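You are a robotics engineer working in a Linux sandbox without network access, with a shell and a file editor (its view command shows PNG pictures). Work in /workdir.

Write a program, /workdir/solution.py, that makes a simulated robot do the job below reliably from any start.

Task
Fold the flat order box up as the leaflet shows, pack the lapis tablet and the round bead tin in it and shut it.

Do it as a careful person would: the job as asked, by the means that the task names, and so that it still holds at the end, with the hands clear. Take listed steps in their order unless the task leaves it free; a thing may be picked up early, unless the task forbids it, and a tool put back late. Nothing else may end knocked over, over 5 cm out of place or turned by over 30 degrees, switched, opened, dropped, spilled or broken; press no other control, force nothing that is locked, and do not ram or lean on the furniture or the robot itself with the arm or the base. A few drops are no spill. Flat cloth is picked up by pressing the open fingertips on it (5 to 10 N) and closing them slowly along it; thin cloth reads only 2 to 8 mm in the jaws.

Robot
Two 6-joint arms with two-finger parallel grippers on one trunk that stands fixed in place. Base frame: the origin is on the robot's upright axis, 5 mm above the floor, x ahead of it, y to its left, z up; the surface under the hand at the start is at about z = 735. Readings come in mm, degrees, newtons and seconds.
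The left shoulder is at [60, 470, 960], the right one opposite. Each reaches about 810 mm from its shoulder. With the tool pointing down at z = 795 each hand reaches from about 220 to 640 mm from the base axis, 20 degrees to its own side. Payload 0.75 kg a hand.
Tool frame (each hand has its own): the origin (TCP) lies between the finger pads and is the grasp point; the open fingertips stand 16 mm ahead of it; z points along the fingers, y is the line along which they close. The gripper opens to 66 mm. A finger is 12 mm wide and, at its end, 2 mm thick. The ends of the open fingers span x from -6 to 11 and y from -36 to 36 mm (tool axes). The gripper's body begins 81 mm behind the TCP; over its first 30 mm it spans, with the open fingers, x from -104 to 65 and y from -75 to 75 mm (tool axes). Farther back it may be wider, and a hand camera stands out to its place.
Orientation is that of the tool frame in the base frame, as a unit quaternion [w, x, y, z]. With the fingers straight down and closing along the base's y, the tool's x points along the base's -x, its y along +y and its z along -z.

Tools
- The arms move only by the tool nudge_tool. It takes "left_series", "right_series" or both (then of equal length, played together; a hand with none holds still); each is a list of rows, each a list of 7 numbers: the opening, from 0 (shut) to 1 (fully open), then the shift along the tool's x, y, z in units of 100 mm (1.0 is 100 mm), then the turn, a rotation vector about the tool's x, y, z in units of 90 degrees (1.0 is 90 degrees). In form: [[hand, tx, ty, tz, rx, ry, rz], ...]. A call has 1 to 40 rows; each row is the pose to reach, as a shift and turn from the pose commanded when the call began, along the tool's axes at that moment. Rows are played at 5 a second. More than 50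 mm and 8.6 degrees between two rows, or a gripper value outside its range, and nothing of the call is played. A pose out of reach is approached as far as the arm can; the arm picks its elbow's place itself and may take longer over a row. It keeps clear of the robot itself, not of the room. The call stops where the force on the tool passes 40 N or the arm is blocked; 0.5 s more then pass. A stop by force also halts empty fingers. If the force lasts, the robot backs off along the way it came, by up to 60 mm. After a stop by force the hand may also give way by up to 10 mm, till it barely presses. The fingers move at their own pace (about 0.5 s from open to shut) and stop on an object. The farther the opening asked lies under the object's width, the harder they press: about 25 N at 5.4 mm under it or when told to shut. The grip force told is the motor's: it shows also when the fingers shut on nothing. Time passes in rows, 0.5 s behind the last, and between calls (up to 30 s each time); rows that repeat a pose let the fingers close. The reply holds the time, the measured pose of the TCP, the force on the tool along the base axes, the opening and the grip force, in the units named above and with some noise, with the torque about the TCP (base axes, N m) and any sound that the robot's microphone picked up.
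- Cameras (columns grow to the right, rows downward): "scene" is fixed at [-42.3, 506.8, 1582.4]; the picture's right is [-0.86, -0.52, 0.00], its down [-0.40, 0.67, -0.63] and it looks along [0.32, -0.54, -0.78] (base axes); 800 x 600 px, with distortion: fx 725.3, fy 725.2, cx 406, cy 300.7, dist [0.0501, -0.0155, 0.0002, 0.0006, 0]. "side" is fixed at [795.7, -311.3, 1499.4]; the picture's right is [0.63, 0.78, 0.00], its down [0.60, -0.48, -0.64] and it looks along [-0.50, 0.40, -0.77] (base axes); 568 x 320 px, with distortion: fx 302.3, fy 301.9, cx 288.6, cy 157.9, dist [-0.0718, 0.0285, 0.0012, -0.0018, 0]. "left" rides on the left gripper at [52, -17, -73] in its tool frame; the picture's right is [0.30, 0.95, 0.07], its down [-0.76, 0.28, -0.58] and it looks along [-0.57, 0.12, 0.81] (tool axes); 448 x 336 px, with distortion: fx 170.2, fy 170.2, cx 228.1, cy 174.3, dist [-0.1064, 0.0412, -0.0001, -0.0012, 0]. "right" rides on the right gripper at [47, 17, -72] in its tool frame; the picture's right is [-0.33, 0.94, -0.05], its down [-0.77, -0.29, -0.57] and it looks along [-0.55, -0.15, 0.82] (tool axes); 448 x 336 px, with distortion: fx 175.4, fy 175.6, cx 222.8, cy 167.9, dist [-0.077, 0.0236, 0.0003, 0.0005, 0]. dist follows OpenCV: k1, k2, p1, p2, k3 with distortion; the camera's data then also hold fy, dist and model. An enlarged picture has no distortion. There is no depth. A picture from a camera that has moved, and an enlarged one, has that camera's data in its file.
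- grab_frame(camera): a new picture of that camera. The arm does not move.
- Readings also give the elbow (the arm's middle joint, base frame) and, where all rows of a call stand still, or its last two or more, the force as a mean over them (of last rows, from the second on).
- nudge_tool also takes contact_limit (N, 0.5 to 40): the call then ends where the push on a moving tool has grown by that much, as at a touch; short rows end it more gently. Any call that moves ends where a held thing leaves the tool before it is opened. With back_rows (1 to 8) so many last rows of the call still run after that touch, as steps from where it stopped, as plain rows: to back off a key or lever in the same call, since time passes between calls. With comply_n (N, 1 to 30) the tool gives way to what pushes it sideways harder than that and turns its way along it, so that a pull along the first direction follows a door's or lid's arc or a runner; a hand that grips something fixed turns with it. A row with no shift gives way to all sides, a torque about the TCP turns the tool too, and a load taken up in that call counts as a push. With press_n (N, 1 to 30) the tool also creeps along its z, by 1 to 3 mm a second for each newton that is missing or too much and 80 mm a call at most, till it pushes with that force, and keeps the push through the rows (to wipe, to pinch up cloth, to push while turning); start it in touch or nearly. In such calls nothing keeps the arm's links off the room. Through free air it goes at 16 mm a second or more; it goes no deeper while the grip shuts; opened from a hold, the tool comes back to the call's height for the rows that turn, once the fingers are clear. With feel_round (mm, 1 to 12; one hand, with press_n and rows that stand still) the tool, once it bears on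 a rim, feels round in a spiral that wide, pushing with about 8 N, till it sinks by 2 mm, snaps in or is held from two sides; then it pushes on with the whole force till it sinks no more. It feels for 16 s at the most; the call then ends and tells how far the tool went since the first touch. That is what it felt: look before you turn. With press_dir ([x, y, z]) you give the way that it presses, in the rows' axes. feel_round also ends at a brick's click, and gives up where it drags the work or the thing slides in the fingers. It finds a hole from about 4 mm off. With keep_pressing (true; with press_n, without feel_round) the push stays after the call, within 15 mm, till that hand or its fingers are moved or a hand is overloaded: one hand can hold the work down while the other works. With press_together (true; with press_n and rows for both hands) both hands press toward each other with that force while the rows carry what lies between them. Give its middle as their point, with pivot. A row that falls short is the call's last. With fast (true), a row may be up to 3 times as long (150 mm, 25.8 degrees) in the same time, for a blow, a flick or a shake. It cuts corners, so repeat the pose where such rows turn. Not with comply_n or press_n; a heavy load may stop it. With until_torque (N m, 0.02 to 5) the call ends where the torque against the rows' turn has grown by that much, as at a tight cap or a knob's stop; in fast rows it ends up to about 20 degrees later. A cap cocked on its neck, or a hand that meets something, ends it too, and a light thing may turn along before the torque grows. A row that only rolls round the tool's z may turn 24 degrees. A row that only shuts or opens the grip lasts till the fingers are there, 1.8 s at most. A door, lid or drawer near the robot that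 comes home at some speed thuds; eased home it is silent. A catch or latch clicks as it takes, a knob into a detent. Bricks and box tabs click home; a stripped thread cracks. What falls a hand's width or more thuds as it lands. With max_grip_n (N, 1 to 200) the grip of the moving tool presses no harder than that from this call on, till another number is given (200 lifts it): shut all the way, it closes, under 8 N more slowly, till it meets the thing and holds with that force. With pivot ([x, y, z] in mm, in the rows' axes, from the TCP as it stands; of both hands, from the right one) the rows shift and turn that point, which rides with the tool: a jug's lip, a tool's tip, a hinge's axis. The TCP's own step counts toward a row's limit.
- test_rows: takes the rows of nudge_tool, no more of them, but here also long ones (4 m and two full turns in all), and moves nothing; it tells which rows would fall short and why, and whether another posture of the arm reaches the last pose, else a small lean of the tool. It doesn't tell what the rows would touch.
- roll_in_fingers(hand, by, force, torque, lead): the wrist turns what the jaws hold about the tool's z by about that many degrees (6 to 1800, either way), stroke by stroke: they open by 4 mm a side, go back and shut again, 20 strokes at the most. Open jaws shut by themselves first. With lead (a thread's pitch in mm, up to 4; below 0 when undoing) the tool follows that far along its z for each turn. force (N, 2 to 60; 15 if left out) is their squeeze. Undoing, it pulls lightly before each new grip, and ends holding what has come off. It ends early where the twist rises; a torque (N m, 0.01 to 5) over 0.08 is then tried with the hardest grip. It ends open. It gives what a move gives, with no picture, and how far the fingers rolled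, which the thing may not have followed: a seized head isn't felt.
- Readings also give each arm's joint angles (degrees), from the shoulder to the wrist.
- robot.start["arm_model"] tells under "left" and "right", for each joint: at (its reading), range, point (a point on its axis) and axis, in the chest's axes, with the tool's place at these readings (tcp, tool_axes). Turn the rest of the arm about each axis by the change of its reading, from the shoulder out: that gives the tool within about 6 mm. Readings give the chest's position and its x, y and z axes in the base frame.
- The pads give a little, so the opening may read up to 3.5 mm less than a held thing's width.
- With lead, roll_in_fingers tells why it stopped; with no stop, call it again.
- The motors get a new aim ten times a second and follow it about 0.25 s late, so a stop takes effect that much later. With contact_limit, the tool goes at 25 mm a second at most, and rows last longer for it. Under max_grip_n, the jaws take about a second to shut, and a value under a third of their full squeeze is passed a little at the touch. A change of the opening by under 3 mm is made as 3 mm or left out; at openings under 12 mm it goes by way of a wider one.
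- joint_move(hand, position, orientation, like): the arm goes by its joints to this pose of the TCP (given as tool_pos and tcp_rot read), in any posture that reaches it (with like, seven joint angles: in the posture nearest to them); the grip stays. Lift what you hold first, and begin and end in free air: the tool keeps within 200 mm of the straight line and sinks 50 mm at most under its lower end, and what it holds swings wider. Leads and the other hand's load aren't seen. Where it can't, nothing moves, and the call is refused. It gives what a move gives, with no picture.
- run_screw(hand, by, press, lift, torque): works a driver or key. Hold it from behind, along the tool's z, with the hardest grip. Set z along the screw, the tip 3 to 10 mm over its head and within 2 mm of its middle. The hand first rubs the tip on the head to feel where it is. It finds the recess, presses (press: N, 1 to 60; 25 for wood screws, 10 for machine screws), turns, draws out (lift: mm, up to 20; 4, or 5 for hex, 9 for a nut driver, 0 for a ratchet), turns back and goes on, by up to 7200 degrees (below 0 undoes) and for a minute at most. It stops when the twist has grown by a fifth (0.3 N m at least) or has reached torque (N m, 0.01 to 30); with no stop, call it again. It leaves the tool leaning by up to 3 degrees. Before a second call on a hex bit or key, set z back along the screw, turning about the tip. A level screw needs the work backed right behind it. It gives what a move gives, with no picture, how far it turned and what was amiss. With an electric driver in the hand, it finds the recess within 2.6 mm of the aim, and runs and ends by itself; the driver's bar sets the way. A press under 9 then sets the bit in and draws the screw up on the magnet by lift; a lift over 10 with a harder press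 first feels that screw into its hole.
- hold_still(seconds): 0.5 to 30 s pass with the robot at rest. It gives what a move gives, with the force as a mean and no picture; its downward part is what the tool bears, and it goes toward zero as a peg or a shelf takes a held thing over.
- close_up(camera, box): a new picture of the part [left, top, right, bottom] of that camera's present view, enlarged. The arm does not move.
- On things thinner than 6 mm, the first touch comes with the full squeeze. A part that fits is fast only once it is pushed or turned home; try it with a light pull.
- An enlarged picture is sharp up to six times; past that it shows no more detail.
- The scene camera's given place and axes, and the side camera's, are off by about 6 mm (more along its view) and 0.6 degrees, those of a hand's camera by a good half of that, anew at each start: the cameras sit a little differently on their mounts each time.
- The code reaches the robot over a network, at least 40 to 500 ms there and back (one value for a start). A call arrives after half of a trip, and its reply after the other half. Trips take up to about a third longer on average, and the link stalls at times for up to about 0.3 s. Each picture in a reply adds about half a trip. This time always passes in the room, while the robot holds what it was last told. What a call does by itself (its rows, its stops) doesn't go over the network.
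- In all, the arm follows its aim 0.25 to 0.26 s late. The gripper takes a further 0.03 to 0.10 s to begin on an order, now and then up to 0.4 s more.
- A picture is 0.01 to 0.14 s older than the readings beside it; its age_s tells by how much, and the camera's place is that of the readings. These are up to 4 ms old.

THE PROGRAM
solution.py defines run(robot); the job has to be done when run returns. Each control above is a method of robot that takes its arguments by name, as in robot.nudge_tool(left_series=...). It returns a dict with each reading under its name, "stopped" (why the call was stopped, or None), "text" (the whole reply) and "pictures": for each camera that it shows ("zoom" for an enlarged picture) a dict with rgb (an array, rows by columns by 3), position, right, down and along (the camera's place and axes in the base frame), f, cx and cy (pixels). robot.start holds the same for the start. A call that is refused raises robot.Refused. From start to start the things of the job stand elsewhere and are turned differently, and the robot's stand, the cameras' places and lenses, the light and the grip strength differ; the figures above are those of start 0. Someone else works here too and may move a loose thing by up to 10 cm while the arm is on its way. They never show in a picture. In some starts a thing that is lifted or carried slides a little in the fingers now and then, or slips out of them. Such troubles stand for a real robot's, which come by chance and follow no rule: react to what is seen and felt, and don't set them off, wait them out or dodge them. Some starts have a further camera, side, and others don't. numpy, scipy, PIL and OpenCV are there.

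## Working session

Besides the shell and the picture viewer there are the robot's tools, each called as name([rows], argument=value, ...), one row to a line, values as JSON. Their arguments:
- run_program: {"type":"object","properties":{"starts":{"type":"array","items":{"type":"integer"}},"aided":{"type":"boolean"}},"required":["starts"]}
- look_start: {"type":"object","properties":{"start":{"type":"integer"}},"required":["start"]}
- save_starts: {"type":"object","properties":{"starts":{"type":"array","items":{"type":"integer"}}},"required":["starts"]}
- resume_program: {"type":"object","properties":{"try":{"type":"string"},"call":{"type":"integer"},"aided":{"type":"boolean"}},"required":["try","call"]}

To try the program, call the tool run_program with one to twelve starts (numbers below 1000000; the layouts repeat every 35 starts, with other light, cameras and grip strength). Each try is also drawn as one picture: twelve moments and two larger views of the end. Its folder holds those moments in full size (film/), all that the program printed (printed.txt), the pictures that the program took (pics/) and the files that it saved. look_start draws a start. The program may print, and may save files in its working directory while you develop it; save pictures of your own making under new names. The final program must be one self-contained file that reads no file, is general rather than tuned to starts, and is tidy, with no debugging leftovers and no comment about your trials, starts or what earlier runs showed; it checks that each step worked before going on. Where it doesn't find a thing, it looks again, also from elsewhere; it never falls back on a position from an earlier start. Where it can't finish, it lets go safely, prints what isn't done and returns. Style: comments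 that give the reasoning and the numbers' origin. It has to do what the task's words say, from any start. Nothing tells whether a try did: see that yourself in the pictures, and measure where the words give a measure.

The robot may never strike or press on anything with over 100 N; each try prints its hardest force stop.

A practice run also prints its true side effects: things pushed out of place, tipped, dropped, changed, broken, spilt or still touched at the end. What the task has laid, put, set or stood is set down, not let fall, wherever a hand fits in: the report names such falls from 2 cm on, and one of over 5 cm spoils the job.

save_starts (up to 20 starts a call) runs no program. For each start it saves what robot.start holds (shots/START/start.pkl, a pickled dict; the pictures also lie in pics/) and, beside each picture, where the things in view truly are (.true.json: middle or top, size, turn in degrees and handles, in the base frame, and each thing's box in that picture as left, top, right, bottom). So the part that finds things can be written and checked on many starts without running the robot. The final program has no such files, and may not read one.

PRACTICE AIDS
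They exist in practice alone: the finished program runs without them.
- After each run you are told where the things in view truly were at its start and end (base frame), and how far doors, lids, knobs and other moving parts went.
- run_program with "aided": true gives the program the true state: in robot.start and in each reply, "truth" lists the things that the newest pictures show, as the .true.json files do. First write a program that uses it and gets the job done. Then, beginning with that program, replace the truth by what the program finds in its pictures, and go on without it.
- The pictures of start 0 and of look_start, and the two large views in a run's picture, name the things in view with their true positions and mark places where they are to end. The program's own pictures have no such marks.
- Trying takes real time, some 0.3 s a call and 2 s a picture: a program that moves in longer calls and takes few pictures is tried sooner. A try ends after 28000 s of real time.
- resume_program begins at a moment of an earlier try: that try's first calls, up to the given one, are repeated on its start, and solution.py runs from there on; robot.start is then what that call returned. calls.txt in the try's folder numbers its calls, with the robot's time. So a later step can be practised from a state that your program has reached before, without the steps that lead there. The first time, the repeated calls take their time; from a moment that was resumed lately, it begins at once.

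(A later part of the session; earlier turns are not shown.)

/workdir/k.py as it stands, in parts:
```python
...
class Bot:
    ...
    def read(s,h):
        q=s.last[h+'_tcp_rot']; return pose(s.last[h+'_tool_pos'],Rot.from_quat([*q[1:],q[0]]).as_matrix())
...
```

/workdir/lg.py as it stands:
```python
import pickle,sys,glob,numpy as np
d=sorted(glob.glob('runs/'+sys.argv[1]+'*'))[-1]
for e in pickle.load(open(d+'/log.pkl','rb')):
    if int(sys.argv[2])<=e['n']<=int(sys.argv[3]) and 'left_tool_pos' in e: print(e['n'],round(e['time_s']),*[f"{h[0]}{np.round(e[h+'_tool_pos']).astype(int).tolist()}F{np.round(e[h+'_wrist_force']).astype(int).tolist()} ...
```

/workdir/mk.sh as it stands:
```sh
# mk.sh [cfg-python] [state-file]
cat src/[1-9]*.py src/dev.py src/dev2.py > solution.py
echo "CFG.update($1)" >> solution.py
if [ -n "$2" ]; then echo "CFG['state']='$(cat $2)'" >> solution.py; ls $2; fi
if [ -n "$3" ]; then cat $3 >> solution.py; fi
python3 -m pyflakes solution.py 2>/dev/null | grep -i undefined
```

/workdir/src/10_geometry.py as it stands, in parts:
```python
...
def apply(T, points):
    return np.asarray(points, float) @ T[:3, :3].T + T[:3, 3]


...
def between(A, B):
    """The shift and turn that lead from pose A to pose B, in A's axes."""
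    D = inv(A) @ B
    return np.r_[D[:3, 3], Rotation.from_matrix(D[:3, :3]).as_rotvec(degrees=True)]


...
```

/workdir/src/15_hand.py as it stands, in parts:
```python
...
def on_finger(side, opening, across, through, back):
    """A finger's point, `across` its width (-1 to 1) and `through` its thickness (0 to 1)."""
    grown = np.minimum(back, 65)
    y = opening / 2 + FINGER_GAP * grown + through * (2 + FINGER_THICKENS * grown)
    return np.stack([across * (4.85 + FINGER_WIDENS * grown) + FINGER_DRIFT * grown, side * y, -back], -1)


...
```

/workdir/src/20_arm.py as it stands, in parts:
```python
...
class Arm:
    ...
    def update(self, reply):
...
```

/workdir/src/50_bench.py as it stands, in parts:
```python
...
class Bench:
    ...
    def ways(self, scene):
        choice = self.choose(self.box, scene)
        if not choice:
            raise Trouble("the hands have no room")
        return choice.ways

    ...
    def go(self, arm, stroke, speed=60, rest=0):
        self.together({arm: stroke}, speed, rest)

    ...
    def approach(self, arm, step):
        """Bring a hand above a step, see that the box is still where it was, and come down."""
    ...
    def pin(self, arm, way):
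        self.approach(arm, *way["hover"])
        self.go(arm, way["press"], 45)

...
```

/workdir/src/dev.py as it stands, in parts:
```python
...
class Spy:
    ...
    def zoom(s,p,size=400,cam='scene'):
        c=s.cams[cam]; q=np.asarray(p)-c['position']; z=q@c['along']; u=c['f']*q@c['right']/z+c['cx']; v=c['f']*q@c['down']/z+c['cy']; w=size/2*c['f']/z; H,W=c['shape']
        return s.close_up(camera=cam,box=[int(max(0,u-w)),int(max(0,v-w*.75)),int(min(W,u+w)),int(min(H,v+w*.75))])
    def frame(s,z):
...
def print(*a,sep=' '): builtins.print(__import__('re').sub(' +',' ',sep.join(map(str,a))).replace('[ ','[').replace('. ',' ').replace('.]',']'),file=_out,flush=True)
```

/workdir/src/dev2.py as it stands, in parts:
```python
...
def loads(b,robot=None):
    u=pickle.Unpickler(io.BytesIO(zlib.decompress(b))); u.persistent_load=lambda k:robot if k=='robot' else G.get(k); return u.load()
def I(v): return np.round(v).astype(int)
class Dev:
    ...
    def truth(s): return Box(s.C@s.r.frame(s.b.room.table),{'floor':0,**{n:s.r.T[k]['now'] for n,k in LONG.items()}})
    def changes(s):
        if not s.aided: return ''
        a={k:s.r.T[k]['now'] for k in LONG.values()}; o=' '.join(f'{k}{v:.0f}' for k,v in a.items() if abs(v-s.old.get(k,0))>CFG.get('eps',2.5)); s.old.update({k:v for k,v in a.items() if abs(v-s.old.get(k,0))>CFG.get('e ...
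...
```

```bash
cd /workdir && cat gap.py; cat src/15_hand.py
```

```text
# gap between the hands along a run's log: gap.py run lo hi below
from rec import *
exec(open('src/devhand.py').read())
d=sorted(glob.glob('runs/'+sys.argv[1]+'*'))[-1]; b=loads(base64.b64decode(open(glob.glob(d+'/*.b64')[0]).read()))[0]; o=[]
for e in pickle.load(open(d+'/log.pkl','rb')):
    if int(sys.argv[2])<=e['n']<=int(sys.argv[3]) and 'left_tool_pos' in e:
        for a in b.arms.both: a.update(e)
        P=[apply(a.tip,np.vstack(hand_parts(a.width,a.side))) for a in b.arms.both]
        if norm(P[0].mean(0)-P[1].mean(0))>300: continue
        D=cdist(*P); ix=np.unravel_index(D.argmin(),D.shape)
        if D.min()<float(sys.argv[4]): print(e['n'],round(D.min()),*[I(apply(inv(a.tip),p[i])) for a,p,i in zip(b.arms.both,P,ix)],I(b.left.force),I(b.right.force))
# ---------------------------------------------------------------- the hands

# A finger is a wedge, 9.7 by 2 mm at its tip. Per mm back from there, its half width, its
# thickness and the gap at its inner face grow by this much, and its middle drifts by this much
# along the tool's x (measured in pictures of it).
FINGER_WIDENS, FINGER_THICKENS, FINGER_GAP, FINGER_DRIFT = .275, .34, .09, -.075


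def on_finger(side, opening, across, through, back):
    """A finger's point, `across` its width (-1 to 1) and `through` its thickness (0 to 1)."""
    grown = np.minimum(back, 65)
    y = opening / 2 + FINGER_GAP * grown + through * (2 + FINGER_THICKENS * grown)
    return np.stack([across * (4.85 + FINGER_WIDENS * grown) + FINGER_DRIFT * grown, side * y, -back], -1)


def balls(xs, ys, zs, radius):
    return [(x, y, z, radius) for x in xs for y in ys for z in zs]


# The rest of a hand as balls that cover it, from the fingertips (measured in pictures of it).
HAND_BODY = np.array(balls((-29, -4, 21), range(-69, 70, 23), [-96], 12)     # the fingers' rail
                     + balls((-22, -4), (-15, 15), [-124], 26)               # motor
                     + balls([-4], [0], (-165, -205), 34)                    # wrist
                     + balls((-97, -70), (-11, 11), [-131], 25)              # housing on the back
                     + balls((30, 50), (-17, 17), [-100], 15))               # camera


@lru_cache(None)
def hand_balls(opening):
    """The whole hand as balls; the first eight are the fingers."""
    back = np.array([8, 22, 42, 64])
    return np.vstack([np.column_stack([on_finger(side, opening, 0, .5, back), 4 + FINGER_WIDENS * back])
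                      for side in (1, -1)] + [HAND_BODY])
```

```bash
cd /workdir && cat > pin.py <<'EOF'
# pins along a run: pin.py run...
from rec import *
for run in sys.argv[1:]:
    d='runs/'+run; F=sorted(glob.glob(d+'/*.b64'),key=lambda p:int(p[:-4].split('_')[-1])); b=loads(base64.b64decode(open(F[-1]).read()))[0]; o=[]; last={}
    for e in pickle.load(open(d+'/log.pkl','rb')):
        if 'left_tool_pos' not in e: continue
        for a in b.arms.both:
            a.update(e); T=a.tip
            low=apply(T,[on_finger(s,0,u,v,0) for s in(1,-1) for u in(1,-1) for v in(0,1)])[:,2].min()-b.room.table
            if a.width<2 and a.force[2]>10 and low<8: last.setdefault(a,[]).append((e['n'],low,a.force[2],T,a.q))
            elif a in last:
                L=last.pop(a); T=L[0][3]; print(run[-7:],a.name[0],L[0][0],f"z {L[0][1]:.1f}>{L[-1][1]:.1f} F {L[0][2]:.0f}>{L[-1][2]:.0f} tiltx {np.degrees(np.arcsin(T[2,0])):.0f} tilty {np.degrees(np.arcsin(T[2,1])):.0f} q{I(L[0][4])} slid{I((L[-1][3]-T)[:2,3])}",'STOP' if e['stopped'] else '')
EOF
python3 pin.py 062_start2 062_start0 062_start13 062_start17 058_start7; grep -h "^136\|^80 " runs/062_start2/calls.txt | cut -c1-600; python3 - <<'EOF'
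import pickle
for e in pickle.load(open('/workdir/runs/062_start2/log.pkl','rb')):
    if e['n'] in(136,): print(e['text'])
EOF
```

```text
_start2 l 126 z 2.2>2.3 F 24>25 tiltx -45 tilty 1 q[-51  49  86 -75  26 106] slid[0 0] STOP
_start2 l 160 z 2.3>2.2 F 24>27 tiltx -45 tilty 0 q[-51  49  87 -76  26 106] slid[0 0] STOP
_start2 l 193 z 1.0>0.7 F 23>25 tiltx -0 tilty -45 q[-52  48  88 -77  25  18] slid[-4 -2] 
_start0 l 70 z 2.7>2.6 F 28>29 tiltx -45 tilty 0 q[-46  43 100 -76  41 124] slid[0 0] STOP
_start0 l 100 z 2.6>2.6 F 28>28 tiltx -45 tilty 0 q[-47  43 101 -77  41 124] slid[0 0] STOP
_start0 l 130 z 2.5>2.5 F 25>29 tiltx -45 tilty 0 q[-47  42 102 -79  41 126] slid[0 0] STOP
_start0 l 166 z 2.6>2.5 F 30>32 tiltx -45 tilty 0 q[-48  41 105 -80  40 128] slid[0 0] 
start13 l 89 z 2.1>2.1 F 26>28 tiltx -45 tilty 0 q[-50  50  85 -72  41 113] slid[0 0] 
start13 l 138 z 1.0>0.9 F 21>26 tiltx 0 tilty -35 q[-43  54  71 -50  45   1] slid[2 3] 
start13 l 174 z 1.4>1.4 F 26>29 tiltx -45 tilty 0 q[-36  50  85 -69  45 115] slid[0 0] 
start13 l 208 z 1.5>1.5 F 23>24 tiltx -36 tilty 0 q[-39  48  83 -54  43 101] slid[0 0] 
start13 r 240 z 2.6>2.5 F 22>26 tiltx -45 tilty 0 q[  44   41  106  110   23 -134] slid[0 0] 
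start13 r 271 z 2.4>2.3 F 25>25 tiltx -45 tilty -1 q[  44   41  106  111   22 -135] slid[0 0] 
start13 l 460 z 4.1>2.4 F 32>30 tiltx -31 tilty -28 q[-63  61  59  -7  15 -38] slid[-4  0] 
start13 l 510 z 1.4>1.4 F 25>27 tiltx -36 tilty 0 q[-46  59  60 -43  39  69] slid[4 2] 
start13 l 544 z 1.5>1.4 F 21>27 tiltx -36 tilty 0 q[-45  50  79 -53  32  82] slid[0 1] 
start17 l 155 z 0.6>0.4 F 21>26 tiltx -0 tilty -44 q[ -66   63   54   14   18 -105] slid[-6 -2] 
start17 l 187 z 0.5>0.5 F 25>27 tiltx 0 tilty -44 q[-64  63  55   5  17 -94] slid[1 1] 
start17 l 219 z 0.6>0.4 F 20>26 tiltx -0 tilty -35 q[-65  56  66   6  22 -96] slid[0 0] 
start17 l 248 z 0.6>0.4 F 22>26 tiltx 0 tilty -35 q[-65  55  66   6  22 -96] slid[0 0] 
start17 r 296 z 3.2>3.1 F 22>26 tiltx -36 tilty -0 q[ 41  45  88  57  32 -88] slid[0 0] 
start17 r 330 z 3.0>3.0 F 22>26 tiltx -36 tilty -0 q[ 41  45  87  57  32 -88] slid[0 0] 
start17 l 451 z 5.2>1.0 F 30>28 tiltx -31 tilty -28 q[-62  62  55  -8  18 -29] slid[-4  0] 
start17 l 489 z 0.7>0.3 F 25>28 tiltx -29 tilty -30 q[-63  61  59 -15  16 -24] slid[-1  0] 
start17 l 537 z 1.6>1.3 F 22>27 tiltx -45 tilty 0 q[-49  57  66 -55  33  86] slid[4 2] 
start17 l 570 z 1.2>1.0 F 21>25 tiltx -36 tilty 0 q[-50  50  78 -44  32  77] slid[0 0] 
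_start7 l 92 z 2.1>2.0 F 23>24 tiltx -36 tilty 0 q[-50  54  71 -47  35  80] slid[0 0] STOP
_start7 l 114 z 2.0>2.1 F 28>28 tiltx -36 tilty 0 q[-50  53  72 -48  35  82] slid[-3  0] 
_start7 l 164 z 1.7>1.6 F 26>30 tiltx -36 tilty 0 q[-39  48  84 -55  33  93] slid[1 2] 
_start7 l 196 z 1.8>1.8 F 23>26 tiltx -36 tilty 0 q[-39  44  93 -62  28  97] slid[0 0] 
_start7 l 228 z 1.9>1.8 F 26>28 tiltx -36 tilty 0 q[-39  44  93 -62  28  97] slid[0 0] 
_start7 r 263 z 2.7>2.5 F 24>29 tiltx -36 tilty -0 q[ 41  49  81  50  38 -92] slid[0 0] 
_start7 r 295 z 2.7>2.7 F 26>27 tiltx -36 tilty -0 q[ 41  49  82  50  38 -92] slid[0 0] 
_start7 l 436 z 1.2>1.1 F 22>25 tiltx -18 tilty 18 q[-59  54  67  -8  31  57] slid[-1  0] 
_start7 l 468 z 1.4>1.2 F 22>30 tiltx -24 tilty -25 q[-51  53  74 -29  18  -7] slid[4 3] 
_start7 l 498 z 2.1>1.8 F 23>29 tiltx -36 tilty 0 q[-47  52  75 -49  31  78] slid[0 0] 
80 111.7 s close_up
136 187.7 s nudge_tool
time_s: 187.7
left_tool_pos: [367.0, -39.8, 757.5]
left_tcp_rot: [0.278, 0.664, 0.645, -0.255]
left_wrist_force: [-1.2, 0.6, 1.4]
left_moment: [-0.03, 0.1, -0.05]
left_grip_width: 0.0
left_gripper_force: 0.4
left_joint angles: [50.7, 49.0, 0.0, 85.8, 74.7, 26.2, -105.1]
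left_elbow: [227.8, 263.8, 1112.0]
right_tool_pos: [485.9, -51.2, 766.8]
right_tcp_rot: [-0.095, 0.698, -0.676, -0.215]
right_wrist_force: [0.0, 0.7, 0.3]
right_moment: [-0.03, 0.12, 0.03]
right_grip_width: 66.0
right_gripper_force: 0.1
right_joint angles: [36.0, 60.4, 0.0, 51.4, 29.4, 64.4, -68.0]
right_elbow: [295.0, -299.1, 1056.0]
right joints allow a turn about the tool's z of: [240.0, -100.0]
chest position: [-0.3, 0.1, 959.9]
chest axes: [[1.0, 0.0, 0.0], [0.0, 1.0, 0.0], [0.0, 0.0, 1.0]]
stops so far: 1, the hardest at 40 N
stopped in row 15 (left hand): the force on the tool passed its limit at 40 N (the readings are from after the stop); the commanded pose is now the measured one
```

```bash
cd /workdir && python3 lg.py 062_start0 76 82;  python3 lg.py 062_start0 136 139; python3 lg.py 062_start0 170 181; echo; python3 lg.py 062_start13 97 105; echo; python3 lg.py 062_start17 163 171; echo; python3 lg.py 062_start17 194 201;  echo; python3 lg.py 058_start7 121 129
```

```text
76 125 l[310,22,759]F[-1,0,28]w0 r[406,-43,764]F[1,1,1]w66
77 126 l[310,22,759]F[-2,1,29]w0 r[406,-44,766]F[1,2,-4]w66
78 127 l[310,22,759]F[-2,0,29]w0 r[408,-43,768]F[-2,-1,2]w66
79 128 l[310,22,759]F[-3,1,29]w0 r[407,-43,766]F[-4,-4,2]w66
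80 131 l[309,22,760]F[-1,1,0]w0 r[396,-42,762]F[-1,0,0]w66
81 132 l[307,24,793]F[4,-5,-3]w0 r[398,-41,762]F[1,1,0]w66
82 136 l[320,334,914]F[6,-2,-1]w66 r[398,-41,762]F[0,0,0]w66
136 194 l[296,26,759]F[-2,1,28]w0 r[395,-38,769]F[6,4,-4]w66
137 195 l[296,26,759]F[-3,1,29]w0 r[393,-40,766]F[1,2,1]w66
138 200 l[294,26,760]F[-2,1,2]w0 r[370,-32,786]F[2,2,-1]w66
139 201 l[294,26,793]F[4,-5,-4]w0 r[371,-32,786]F[2,2,1]w66
171 236 l[282,29,759]F[-3,3,31]w0 r[381,-38,768]F[-4,-4,2]w66
172 237 l[282,29,759]F[-4,3,31]w0 r[381,-36,769]F[6,5,-4]w66
173 238 l[282,29,759]F[-4,4,31]w0 r[379,-38,767]F[-6,-5,2]w66
174 239 l[282,29,759]F[-4,4,31]w0 r[379,-38,766]F[-5,-6,3]w66
175 240 l[282,29,759]F[-3,2,30]w0 r[382,-38,768]F[-5,-5,1]w66
176 243 l[282,29,759]F[-4,3,32]w0 r[359,-28,776]F[5,3,-4]w54
177 251 l[282,29,759]F[-3,2,32]w0 r[319,-11,780]F[4,1,11]w20
178 254 l[282,29,759]F[-4,1,32]w0 r[319,-11,779]F[6,1,10]w20
179 256 l[282,29,759]F[-4,3,34]w0 r[362,-31,822]F[0,-1,-3]w50

97 140 l[327,-36,762]F[1,0,29]w0 r[389,-139,768]F[-2,-2,0]w66
98 141 l[327,-36,762]F[0,-1,29]w0 r[388,-141,768]F[-6,-3,1]w66
99 145 l[327,-36,762]F[-1,4,32]w0 r[378,-132,785]F[12,-12,2]w66
100 147 l[327,-36,762]F[1,0,29]w0 r[391,-144,768]F[-4,-4,3]w66
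101 149 l[327,-36,762]F[-1,3,31]w0 r[382,-134,774]F[8,-4,-4]w56
102 158 l[327,-36,762]F[0,-1,29]w0 r[344,-95,780]F[-1,-5,10]w20
103 161 l[327,-36,762]F[1,0,28]w0 r[343,-95,780]F[-2,-5,10]w20
104 162 l[327,-36,762]F[1,0,30]w0 r[372,-125,822]F[-1,-1,-3]w50

163 233 l[358,-166,760]F[2,-4,24]w0 r[486,-120,782]F[-3,-1,2]w66
164 234 l[358,-166,760]F[2,-4,23]w0 r[485,-121,784]F[8,5,-3]w66
165 238 l[352,-167,760]F[-1,-3,25]w0 r[471,-132,795]F[17,7,-4]w66
166 240 l[352,-167,760]F[1,-6,25]w0 r[486,-119,784]F[-9,-4,2]w66
167 242 l[352,-167,760]F[-1,-6,26]w0 r[473,-128,791]F[14,7,-5]w56
168 251 l[352,-167,760]F[0,-6,25]w0 r[433,-151,797]F[7,4,1]w21
169 254 l[352,-167,760]F[1,-5,26]w0 r[433,-151,797]F[8,3,1]w21
170 256 l[352,-167,760]F[1,-5,26]w0 r[466,-132,839]F[0,0,-4]w50

194 288 l[375,-156,760]F[4,3,27]w0 r[300,-234,781]F[0,0,-4]w66
195 289 l[375,-156,760]F[4,2,27]w0 r[298,-234,779]F[0,1,2]w66
196 293 l[376,-156,760]F[6,3,26]w0 r[310,-228,793]F[-18,-10,-1]w66
197 295 l[375,-156,760]F[5,5,29]w0 r[296,-235,782]F[1,1,2]w66
198 297 l[376,-156,760]F[6,4,28]w0 r[303,-229,783]F[-12,-8,-4]w56
199 306 l[376,-155,760]F[5,3,26]w0 r[351,-205,796]F[-6,-2,8]w20
200 309 l[376,-155,760]F[4,4,26]w0 r[351,-205,796]F[-6,-3,8]w20
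201 311 l[376,-155,760]F[4,4,28]w0 r[317,-219,837]F[5,2,-3]w50

121 161 l[382,-56,760]F[2,-2,28]w0 r[483,-118,767]F[-1,0,2]w66
122 162 l[382,-56,760]F[1,-1,28]w0 r[483,-118,767]F[-8,-4,1]w66
123 163 l[382,-56,760]F[2,-1,28]w0 r[488,-117,772]F[-1,0,-4]w66
124 167 l[379,-55,760]F[0,3,28]w0 r[467,-118,784]F[18,-4,-2]w66
125 169 l[380,-55,760]F[0,0,25]w0 r[486,-121,769]F[-7,-3,1]w66
126 171 l[379,-56,760]F[0,2,27]w0 r[470,-115,776]F[12,3,-6]w55
127 180 l[379,-56,760]F[1,0,27]w0 r[420,-104,783]F[3,1,9]w22
128 183 l[379,-56,760]F[0,-1,25]w0 r[420,-104,782]F[3,0,9]w22
129 185 l[379,-56,760]F[1,0,28]w0 r[464,-117,824]F[4,2,-4]w50
```

```bash
cd /workdir && cat > x1.py <<'EOF'
def extra(d,j,b):
    w=j.todo[0]; r=d.r; arm=b.right
    play=b.arms.play
    def rowwise(rows,opt):
        n=len(next(iter(rows.values())))
        for i in range(n):
            ok=play({a:x[i:i+1] for a,x in rows.items()},opt)
            if i>=6 or not ok:
                r.seen=set(); r.zoom(apply(b.box.frame,(50,-10,20)),260,'scene'); t=d.truth()
                print(i+1,d.changes(),between(b.box.frame,t.frame)[[0,1,5]].round(1),*[f"|{a.name[0]}{(inv(b.box.frame)@a.tip)[:3,3].round(1)} F{I(b.box.frame[:3,:3].T@a.force)}" for a in b.arms.both],np.array(r.log[-2]['left_moment'])*10)
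            if not ok: return False
        return True
    way,pin=b.ways(w.scene); b.pin(b.left,pin); b.approach(arm,*way['hover'])
    b.arms.play=rowwise
    b.go(arm,way['land']+way['rub'],21)
CFG['extra']=extra
EOF
bash mk.sh "eps=.8" runs/062_start0/st_far_side_63.b64 x1.py
```

```text
cat: runs/062_start0/st_far_side_63.b64: No such file or directory
ls: cannot access 'runs/062_start0/st_far_side_63.b64': No such file or directory
```

resume_program(try="062_start0", call=63, aided=true)

```text
start 0: the program crashed; ended at 111 s after 0 calls; force stops 0; side effects: none; picture: runs/063_start0/film.png
truly, at the start (base frame, mm): flat order box middle [316.0, 20.0, 737.0], turned 159.0 degrees; lapis tablet middle [358.0, 354.0, 744.0], turned 100.0 degrees; flat order box inside top [316.0, 18.0, 738.0], turned 159.0 degrees; round bead tin middle [243.0, 249.0, 745.0], turned 59.0 degrees; flat order box right side middle [218.0, 58.0, 737.0], turned to 0.0 degrees (shut 90.0, open 0.0); flat order box back wall middle [280.0, -74.0, 737.0], turned to -0.0 degrees (shut 90.0, open 0.0); flat order box front wall middle [353.0, 114.0, 737.0], turned to -0.0 degrees (shut 90.0, open 0.0); flat order box right back ear middle [182.0, -35.0, 737.0], turned to 0.0 degrees (shut 90.0, open 0.0); flat order box left side middle [415.0, -19.0, 737.0], turned to -0.0 degrees (shut 90.0, open 0.0); flat order box right front ear middle [255.0, 154.0, 737.0], turned to -0.0 degrees (shut 90.0, open 0.0); flat order box wall top middle [363.0, 139.0, 737.0], turned to -0.0 degrees (shut 90.0, open 0.0); flat order box left back ear middle [378.0, -112.0, 737.0], turned to 0.0 degrees (shut 90.0, open 0.0); flat order box inner wall middle [373.0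, 164.0, 737.0], turned to 0.0 degrees (shut 90.0, open 0.0); flat order box left front ear middle [452.0, 77.0, 737.0], turned to -0.0 degrees (shut 90.0, open 0.0); flat order box lid middle [245.0, -163.0, 737.0], turned to 0.0 degrees (shut 90.0, open 0.0); flat order box right lid wing middle [155.0, -131.0, 737.0], turned to 0.0 degrees (shut 90.0, open 0.0)
truly, at the end (base frame, mm): flat order box middle [316.0, 20.0, 737.0], turned 159.0 degrees; lapis tablet middle [358.0, 354.0, 744.0], turned 100.0 degrees; flat order box inside top [316.0, 18.0, 738.0], turned 159.0 degrees; round bead tin middle [450.0, 320.0, 745.0], turned 60.0 degrees; flat order box lid flap middle [212.0, -248.0, 737.0], turned to 0.0 degrees (shut 90.0, open 0.0); flat order box left lid wing middle [333.0, -201.0, 737.0], turned to 0.0 degrees (shut 90.0, open 0.0); flat order box inner wall middle [373.0, 164.0, 737.0], turned to 0.0 degrees (shut 90.0, open 0.0); flat order box lid middle [245.0, -163.0, 737.0], turned to 0.0 degrees (shut 90.0, open 0.0); flat order box right front ear middle [255.0, 154.0, 737.0], turned to -0.0 degrees (shut 90.0, open 0.0); flat order box wall top middle [363.0, 139.0, 737.0], turned to -0.0 degrees (shut 90.0, open 0.0); flat order box front wall middle [353.0, 114.0, 737.0], turned to -0.0 degrees (shut 90.0, open 0.0); flat order box left back ear middle [378.0, -112.0, 737.0], turned to 0.0 degrees (shut 90.0, open 0.0); flat order box right lid wing middle [155.0, -131.0, 737.0], turned to 0.0 degrees (shut 90.0, open 0.0); flat order box back wall middle [280.0, -74.0, 737.0], turned to -0.0 degrees (shut 90.0, open 0.0); flat order box left front ear middle [452.0, 77.0, 737.0], turned to -0.0 degrees (shut 90.0, open 0.0); flat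 order box right side middle [218.0, 58.0, 737.0], turned to 0.0 degrees (shut 90.0, open 0.0)
truly, parts that move: flat order box right side turns from 90 (shut) to 0 (open) degrees: 0 at the start, 0 to 0 on the way, 0 at the end; flat order box back wall turns from 90 (shut) to 0 (open) degrees: -0 at the start, -0 to -0 on the way, -0 at the end; flat order box front wall turns from 90 (shut) to 0 (open) degrees: -0 at the start, -0 to -0 on the way, -0 at the end; flat order box right back ear turns from 90 (shut) to 0 (open) degrees: 0 at the start, 0 to 0 on the way, 0 at the end; flat order box left side turns from 90 (shut) to 0 (open) degrees: -0 at the start, -0 to -0 on the way, -0 at the end; flat order box right front ear turns from 90 (shut) to 0 (open) degrees: -0 at the start, -0 to -0 on the way, -0 at the end; flat order box wall top turns from 90 (shut) to 0 (open) degrees: -0 at the start, -0 to -0 on the way, -0 at the end; flat order box left back ear turns from 90 (shut) to 0 (open) degrees: 0 at the start, 0 to 0 on the way, 0 at the end
Traceback (most recent call last):
  File "solution.py", line 2120, in run
    d=Dev(robot); j=d.j
  File "solution.py", line 2056, in __init__
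    else: j=Job(Bench(r)); r.cams=cams_of(r.start)
                ~~~~~^^^
  File "solution.py", line 1153, in __init__
    self.calibration = Calibration([self.eyes.cameras[arm.name] for arm in self.arms.both])
                                    ~~~~~~~~~~~~~~~~~^^^^^^^^^^
KeyError: 'left'
```

```bash
cd /workdir && cat runs/063*/out.txt
```

```text
(no output)
```

```bash
cd /workdir && for s in 0 1 2 8 13 17; do echo $s $(ls runs/062_start$s | grep b64 | sed 's/st_//;s/.b64//'); done; bash mk.sh "eps=.8" runs/062_start0/st_far_side_64.b64 x1.py
```

```text
0 far_side_64 near_side_190
1
2 far_side_82
8
13 back_wall_412 far_back_ear_198 far_front_ear_265 far_side_80 far_wing_450 flap_535 front_wall_293 lid_638 near_back_ear_164 near_front_ear_233 near_side_115 near_wing_484 packing_569
17 back_wall_405 far_back_ear_240 far_front_ear_320 far_side_111 far_wing_441 flap_562 front_wall_351 near_back_ear_212 near_front_ear_273 near_side_181 near_wing_514 packing_592
runs/062_start0/st_far_side_64.b64
```

resume_program(try="062_start0", call=64, aided=true)

```text
start 0: the program ran to its end; ended at 145 s after 45 calls; force stops 0; side effects: order box is still touched; order box left side is still touched; picture: runs/064_start0/film.png
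truly, at the start (base frame, mm): flat order box middle [316.0, 20.0, 737.0], turned 159.0 degrees; lapis tablet middle [358.0, 354.0, 744.0], turned 100.0 degrees; flat order box inside top [316.0, 18.0, 738.0], turned 159.0 degrees; round bead tin middle [243.0, 249.0, 745.0], turned 59.0 degrees; flat order box right side middle [218.0, 58.0, 737.0], turned to 0.0 degrees (shut 90.0, open 0.0); flat order box back wall middle [280.0, -74.0, 737.0], turned to -0.0 degrees (shut 90.0, open 0.0); flat order box front wall middle [353.0, 114.0, 737.0], turned to -0.0 degrees (shut 90.0, open 0.0); flat order box right back ear middle [182.0, -35.0, 737.0], turned to 0.0 degrees (shut 90.0, open 0.0); flat order box left side middle [415.0, -19.0, 737.0], turned to -0.0 degrees (shut 90.0, open 0.0); flat order box right front ear middle [255.0, 154.0, 737.0], turned to -0.0 degrees (shut 90.0, open 0.0); flat order box wall top middle [363.0, 139.0, 737.0], turned to -0.0 degrees (shut 90.0, open 0.0); flat order box left back ear middle [378.0, -112.0, 737.0], turned to 0.0 degrees (shut 90.0, open 0.0); flat order box inner wall middle [373.0, 164.0, 737.0], turned to 0.0 degrees (shut 90.0, open 0.0); flat order box left front ear middle [452.0, 77.0, 737.0], turned to -0.0 degrees (shut 90.0, open 0.0); flat order box lid middle [245.0, -163.0, 737.0], turned to 0.0 degrees (shut 90.0, open 0.0); flat order box right lid wing middle [155.0, -131.0, 737.0], turned to 0.0 degrees (shut 90.0, open 0.0)
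truly, at the end (base frame, mm): flat order box middle [315.0, 19.0, 737.0], turned 158.0 degrees; lapis tablet middle [358.0, 354.0, 744.0], turned 100.0 degrees; flat order box inside top [315.0, 18.0, 738.0], turned 158.0 degrees; round bead tin middle [450.0, 320.0, 745.0], turned 60.0 degrees; flat order box left side middle [410.0, -19.0, 749.0], turned to 30.5 degrees (shut 90.0, open 0.0); flat order box left back ear middle [373.0, -112.0, 749.0], turned to 0.0 degrees (shut 90.0, open 0.0); flat order box right side middle [217.0, 58.0, 737.0], turned to 0.0 degrees (shut 90.0, open 0.0); flat order box back wall middle [278.0, -74.0, 737.0], turned to 0.0 degrees (shut 90.0, open 0.0); flat order box front wall middle [353.0, 113.0, 737.0], turned to -0.0 degrees (shut 90.0, open 0.0); flat order box wall top middle [363.0, 138.0, 737.0], turned to -0.0 degrees (shut 90.0, open 0.0); flat order box left front ear middle [448.0, 76.0, 749.0], turned to 0.0 degrees (shut 90.0, open 0.0); flat order box right back ear middle [180.0, -35.0, 737.0], turned to 0.0 degrees (shut 90.0, open 0.0); flat order box right front ear middle [255.0, 153.0, 737.0], turned to -0.0 degrees (shut 90.0, open 0.0); flat order box inner wall middle [373.0, 163.0, 737.0], turned to -0.0 degrees (shut 90.0, open 0.0); flat order box left lid wing middle [330.0, -201.0, 737.0], turned to 0.0 degrees (shut 90.0, open 0.0); flat order box lid middle [243.0, -163.0, 737.0], turned to -0.0 degrees (shut 90.0, open 0.0)
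truly, parts that move: flat order box right side turns from 90 (shut) to 0 (open) degrees: 0 at the start, 0 to 0 on the way, 0 at the end; flat order box back wall turns from 90 (shut) to 0 (open) degrees: -0 at the start, -0 to -0 on the way, 0 at the end; flat order box front wall turns from 90 (shut) to 0 (open) degrees: -0 at the start, -0 to -0 on the way, -0 at the end; flat order box right back ear turns from 90 (shut) to 0 (open) degrees: 0 at the start, 0 to 0 on the way, 0 at the end; flat order box left side turns from 90 (shut) to 0 (open) degrees: -0 at the start, -0 to 30.5 on the way, 30.5 at the end; flat order box right front ear turns from 90 (shut) to 0 (open) degrees: -0 at the start, -0 to -0 on the way, -0 at the end; flat order box wall top turns from 90 (shut) to 0 (open) degrees: -0 at the start, -0 to -0 on the way, -0 at the end; flat order box left back ear turns from 90 (shut) to 0 (open) degrees: 0 at the start, 0 to 0 on the way, 0 at the end
```

```bash
cd /workdir && cat runs/064*/out.txt
```

```text
7 [-0.2 0.1 0 ] |l[-13.4 -10.8 5.9] F[-2 0 32] |r[97.5 -20.5 11.5] F[4 -1 1] [-0.3 -0.5 0.5]
8 [-0.3 0.1 -0 ] |l[-13.4 -10.7 5.9] F[-4 3 31] |r[97.4 -20.7 11.7] F[5 -5 1] [-0.4 -0.1 0.6]
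9 Ls1 [-0.3 0.1 -0 ] |l[-13.4 -10.7 5.9] F[-4 5 34] |r[97.3 -20.7 12.2] F[10 -6 0] [0.3 0 1.4]
10 [-0.3 0.1 -0 ] |l[-13.5 -10.8 5.9] F[-3 3 33] |r[97.1 -20.7 12.3] F[12 -5 1] [0 0.2 1.4]
11 [-0.4 0 -0 ] |l[-13.6 -10.8 5.9] F[-4 2 32] |r[97 -21 12.3] F[14 -5 0] [0.2 0.3 1.7]
12 [-0.6 -0 -0.1] |l[-13.7 -10.8 6 ] F[-5 4 33] |r[97 -21.6 12.7] F[17 -8 0] [-0.1 0.3 1.5]
13 [-0.7 -0.4 -0.3] |l[-14.1 -11.2 5.9] F[-5 3 33] |r[96.4 -22.2 12.8] F[22 7 -4] [0.5 0.6 0.7]
14 Ls8 [-1 -0.5 -0.4] |l[-14.3 -11.3 5.9] F[-5 3 33] |r[95.8 -22.3 18.2] F[24 6 -4] [0 0.3 1.2]
15 Ls13 [-1.1 -0.6 -0.5] |l[-14.4 -11.3 5.9] F[-5 2 32] |r[95.1 -22.4 22.2] F[22 6 -4] [0.1 0.5 0.4]
16 Ls17 [-1.3 -0.6 -0.5] |l[-14.4 -11.3 5.9] F[-4 2 33] |r[94.4 -22.6 25.8] F[22 5 -3] [0.2 0.3 1.1]
17 Ls24 [-1.3 -0.6 -0.5] |l[-14.5 -11.3 5.8] F[-4 4 32] |r[92.4 -22.7 31.1] F[20 3 -2] [0.2 1.4 0.6]
18 Ls30 [-1.3 -0.6 -0.5] |l[-14.5 -11.3 5.8] F[-5 4 34] |r[90.2 -22.4 35.6] F[19 1 0] [0 0.7 0.8]
end 145 s cpu 1
```

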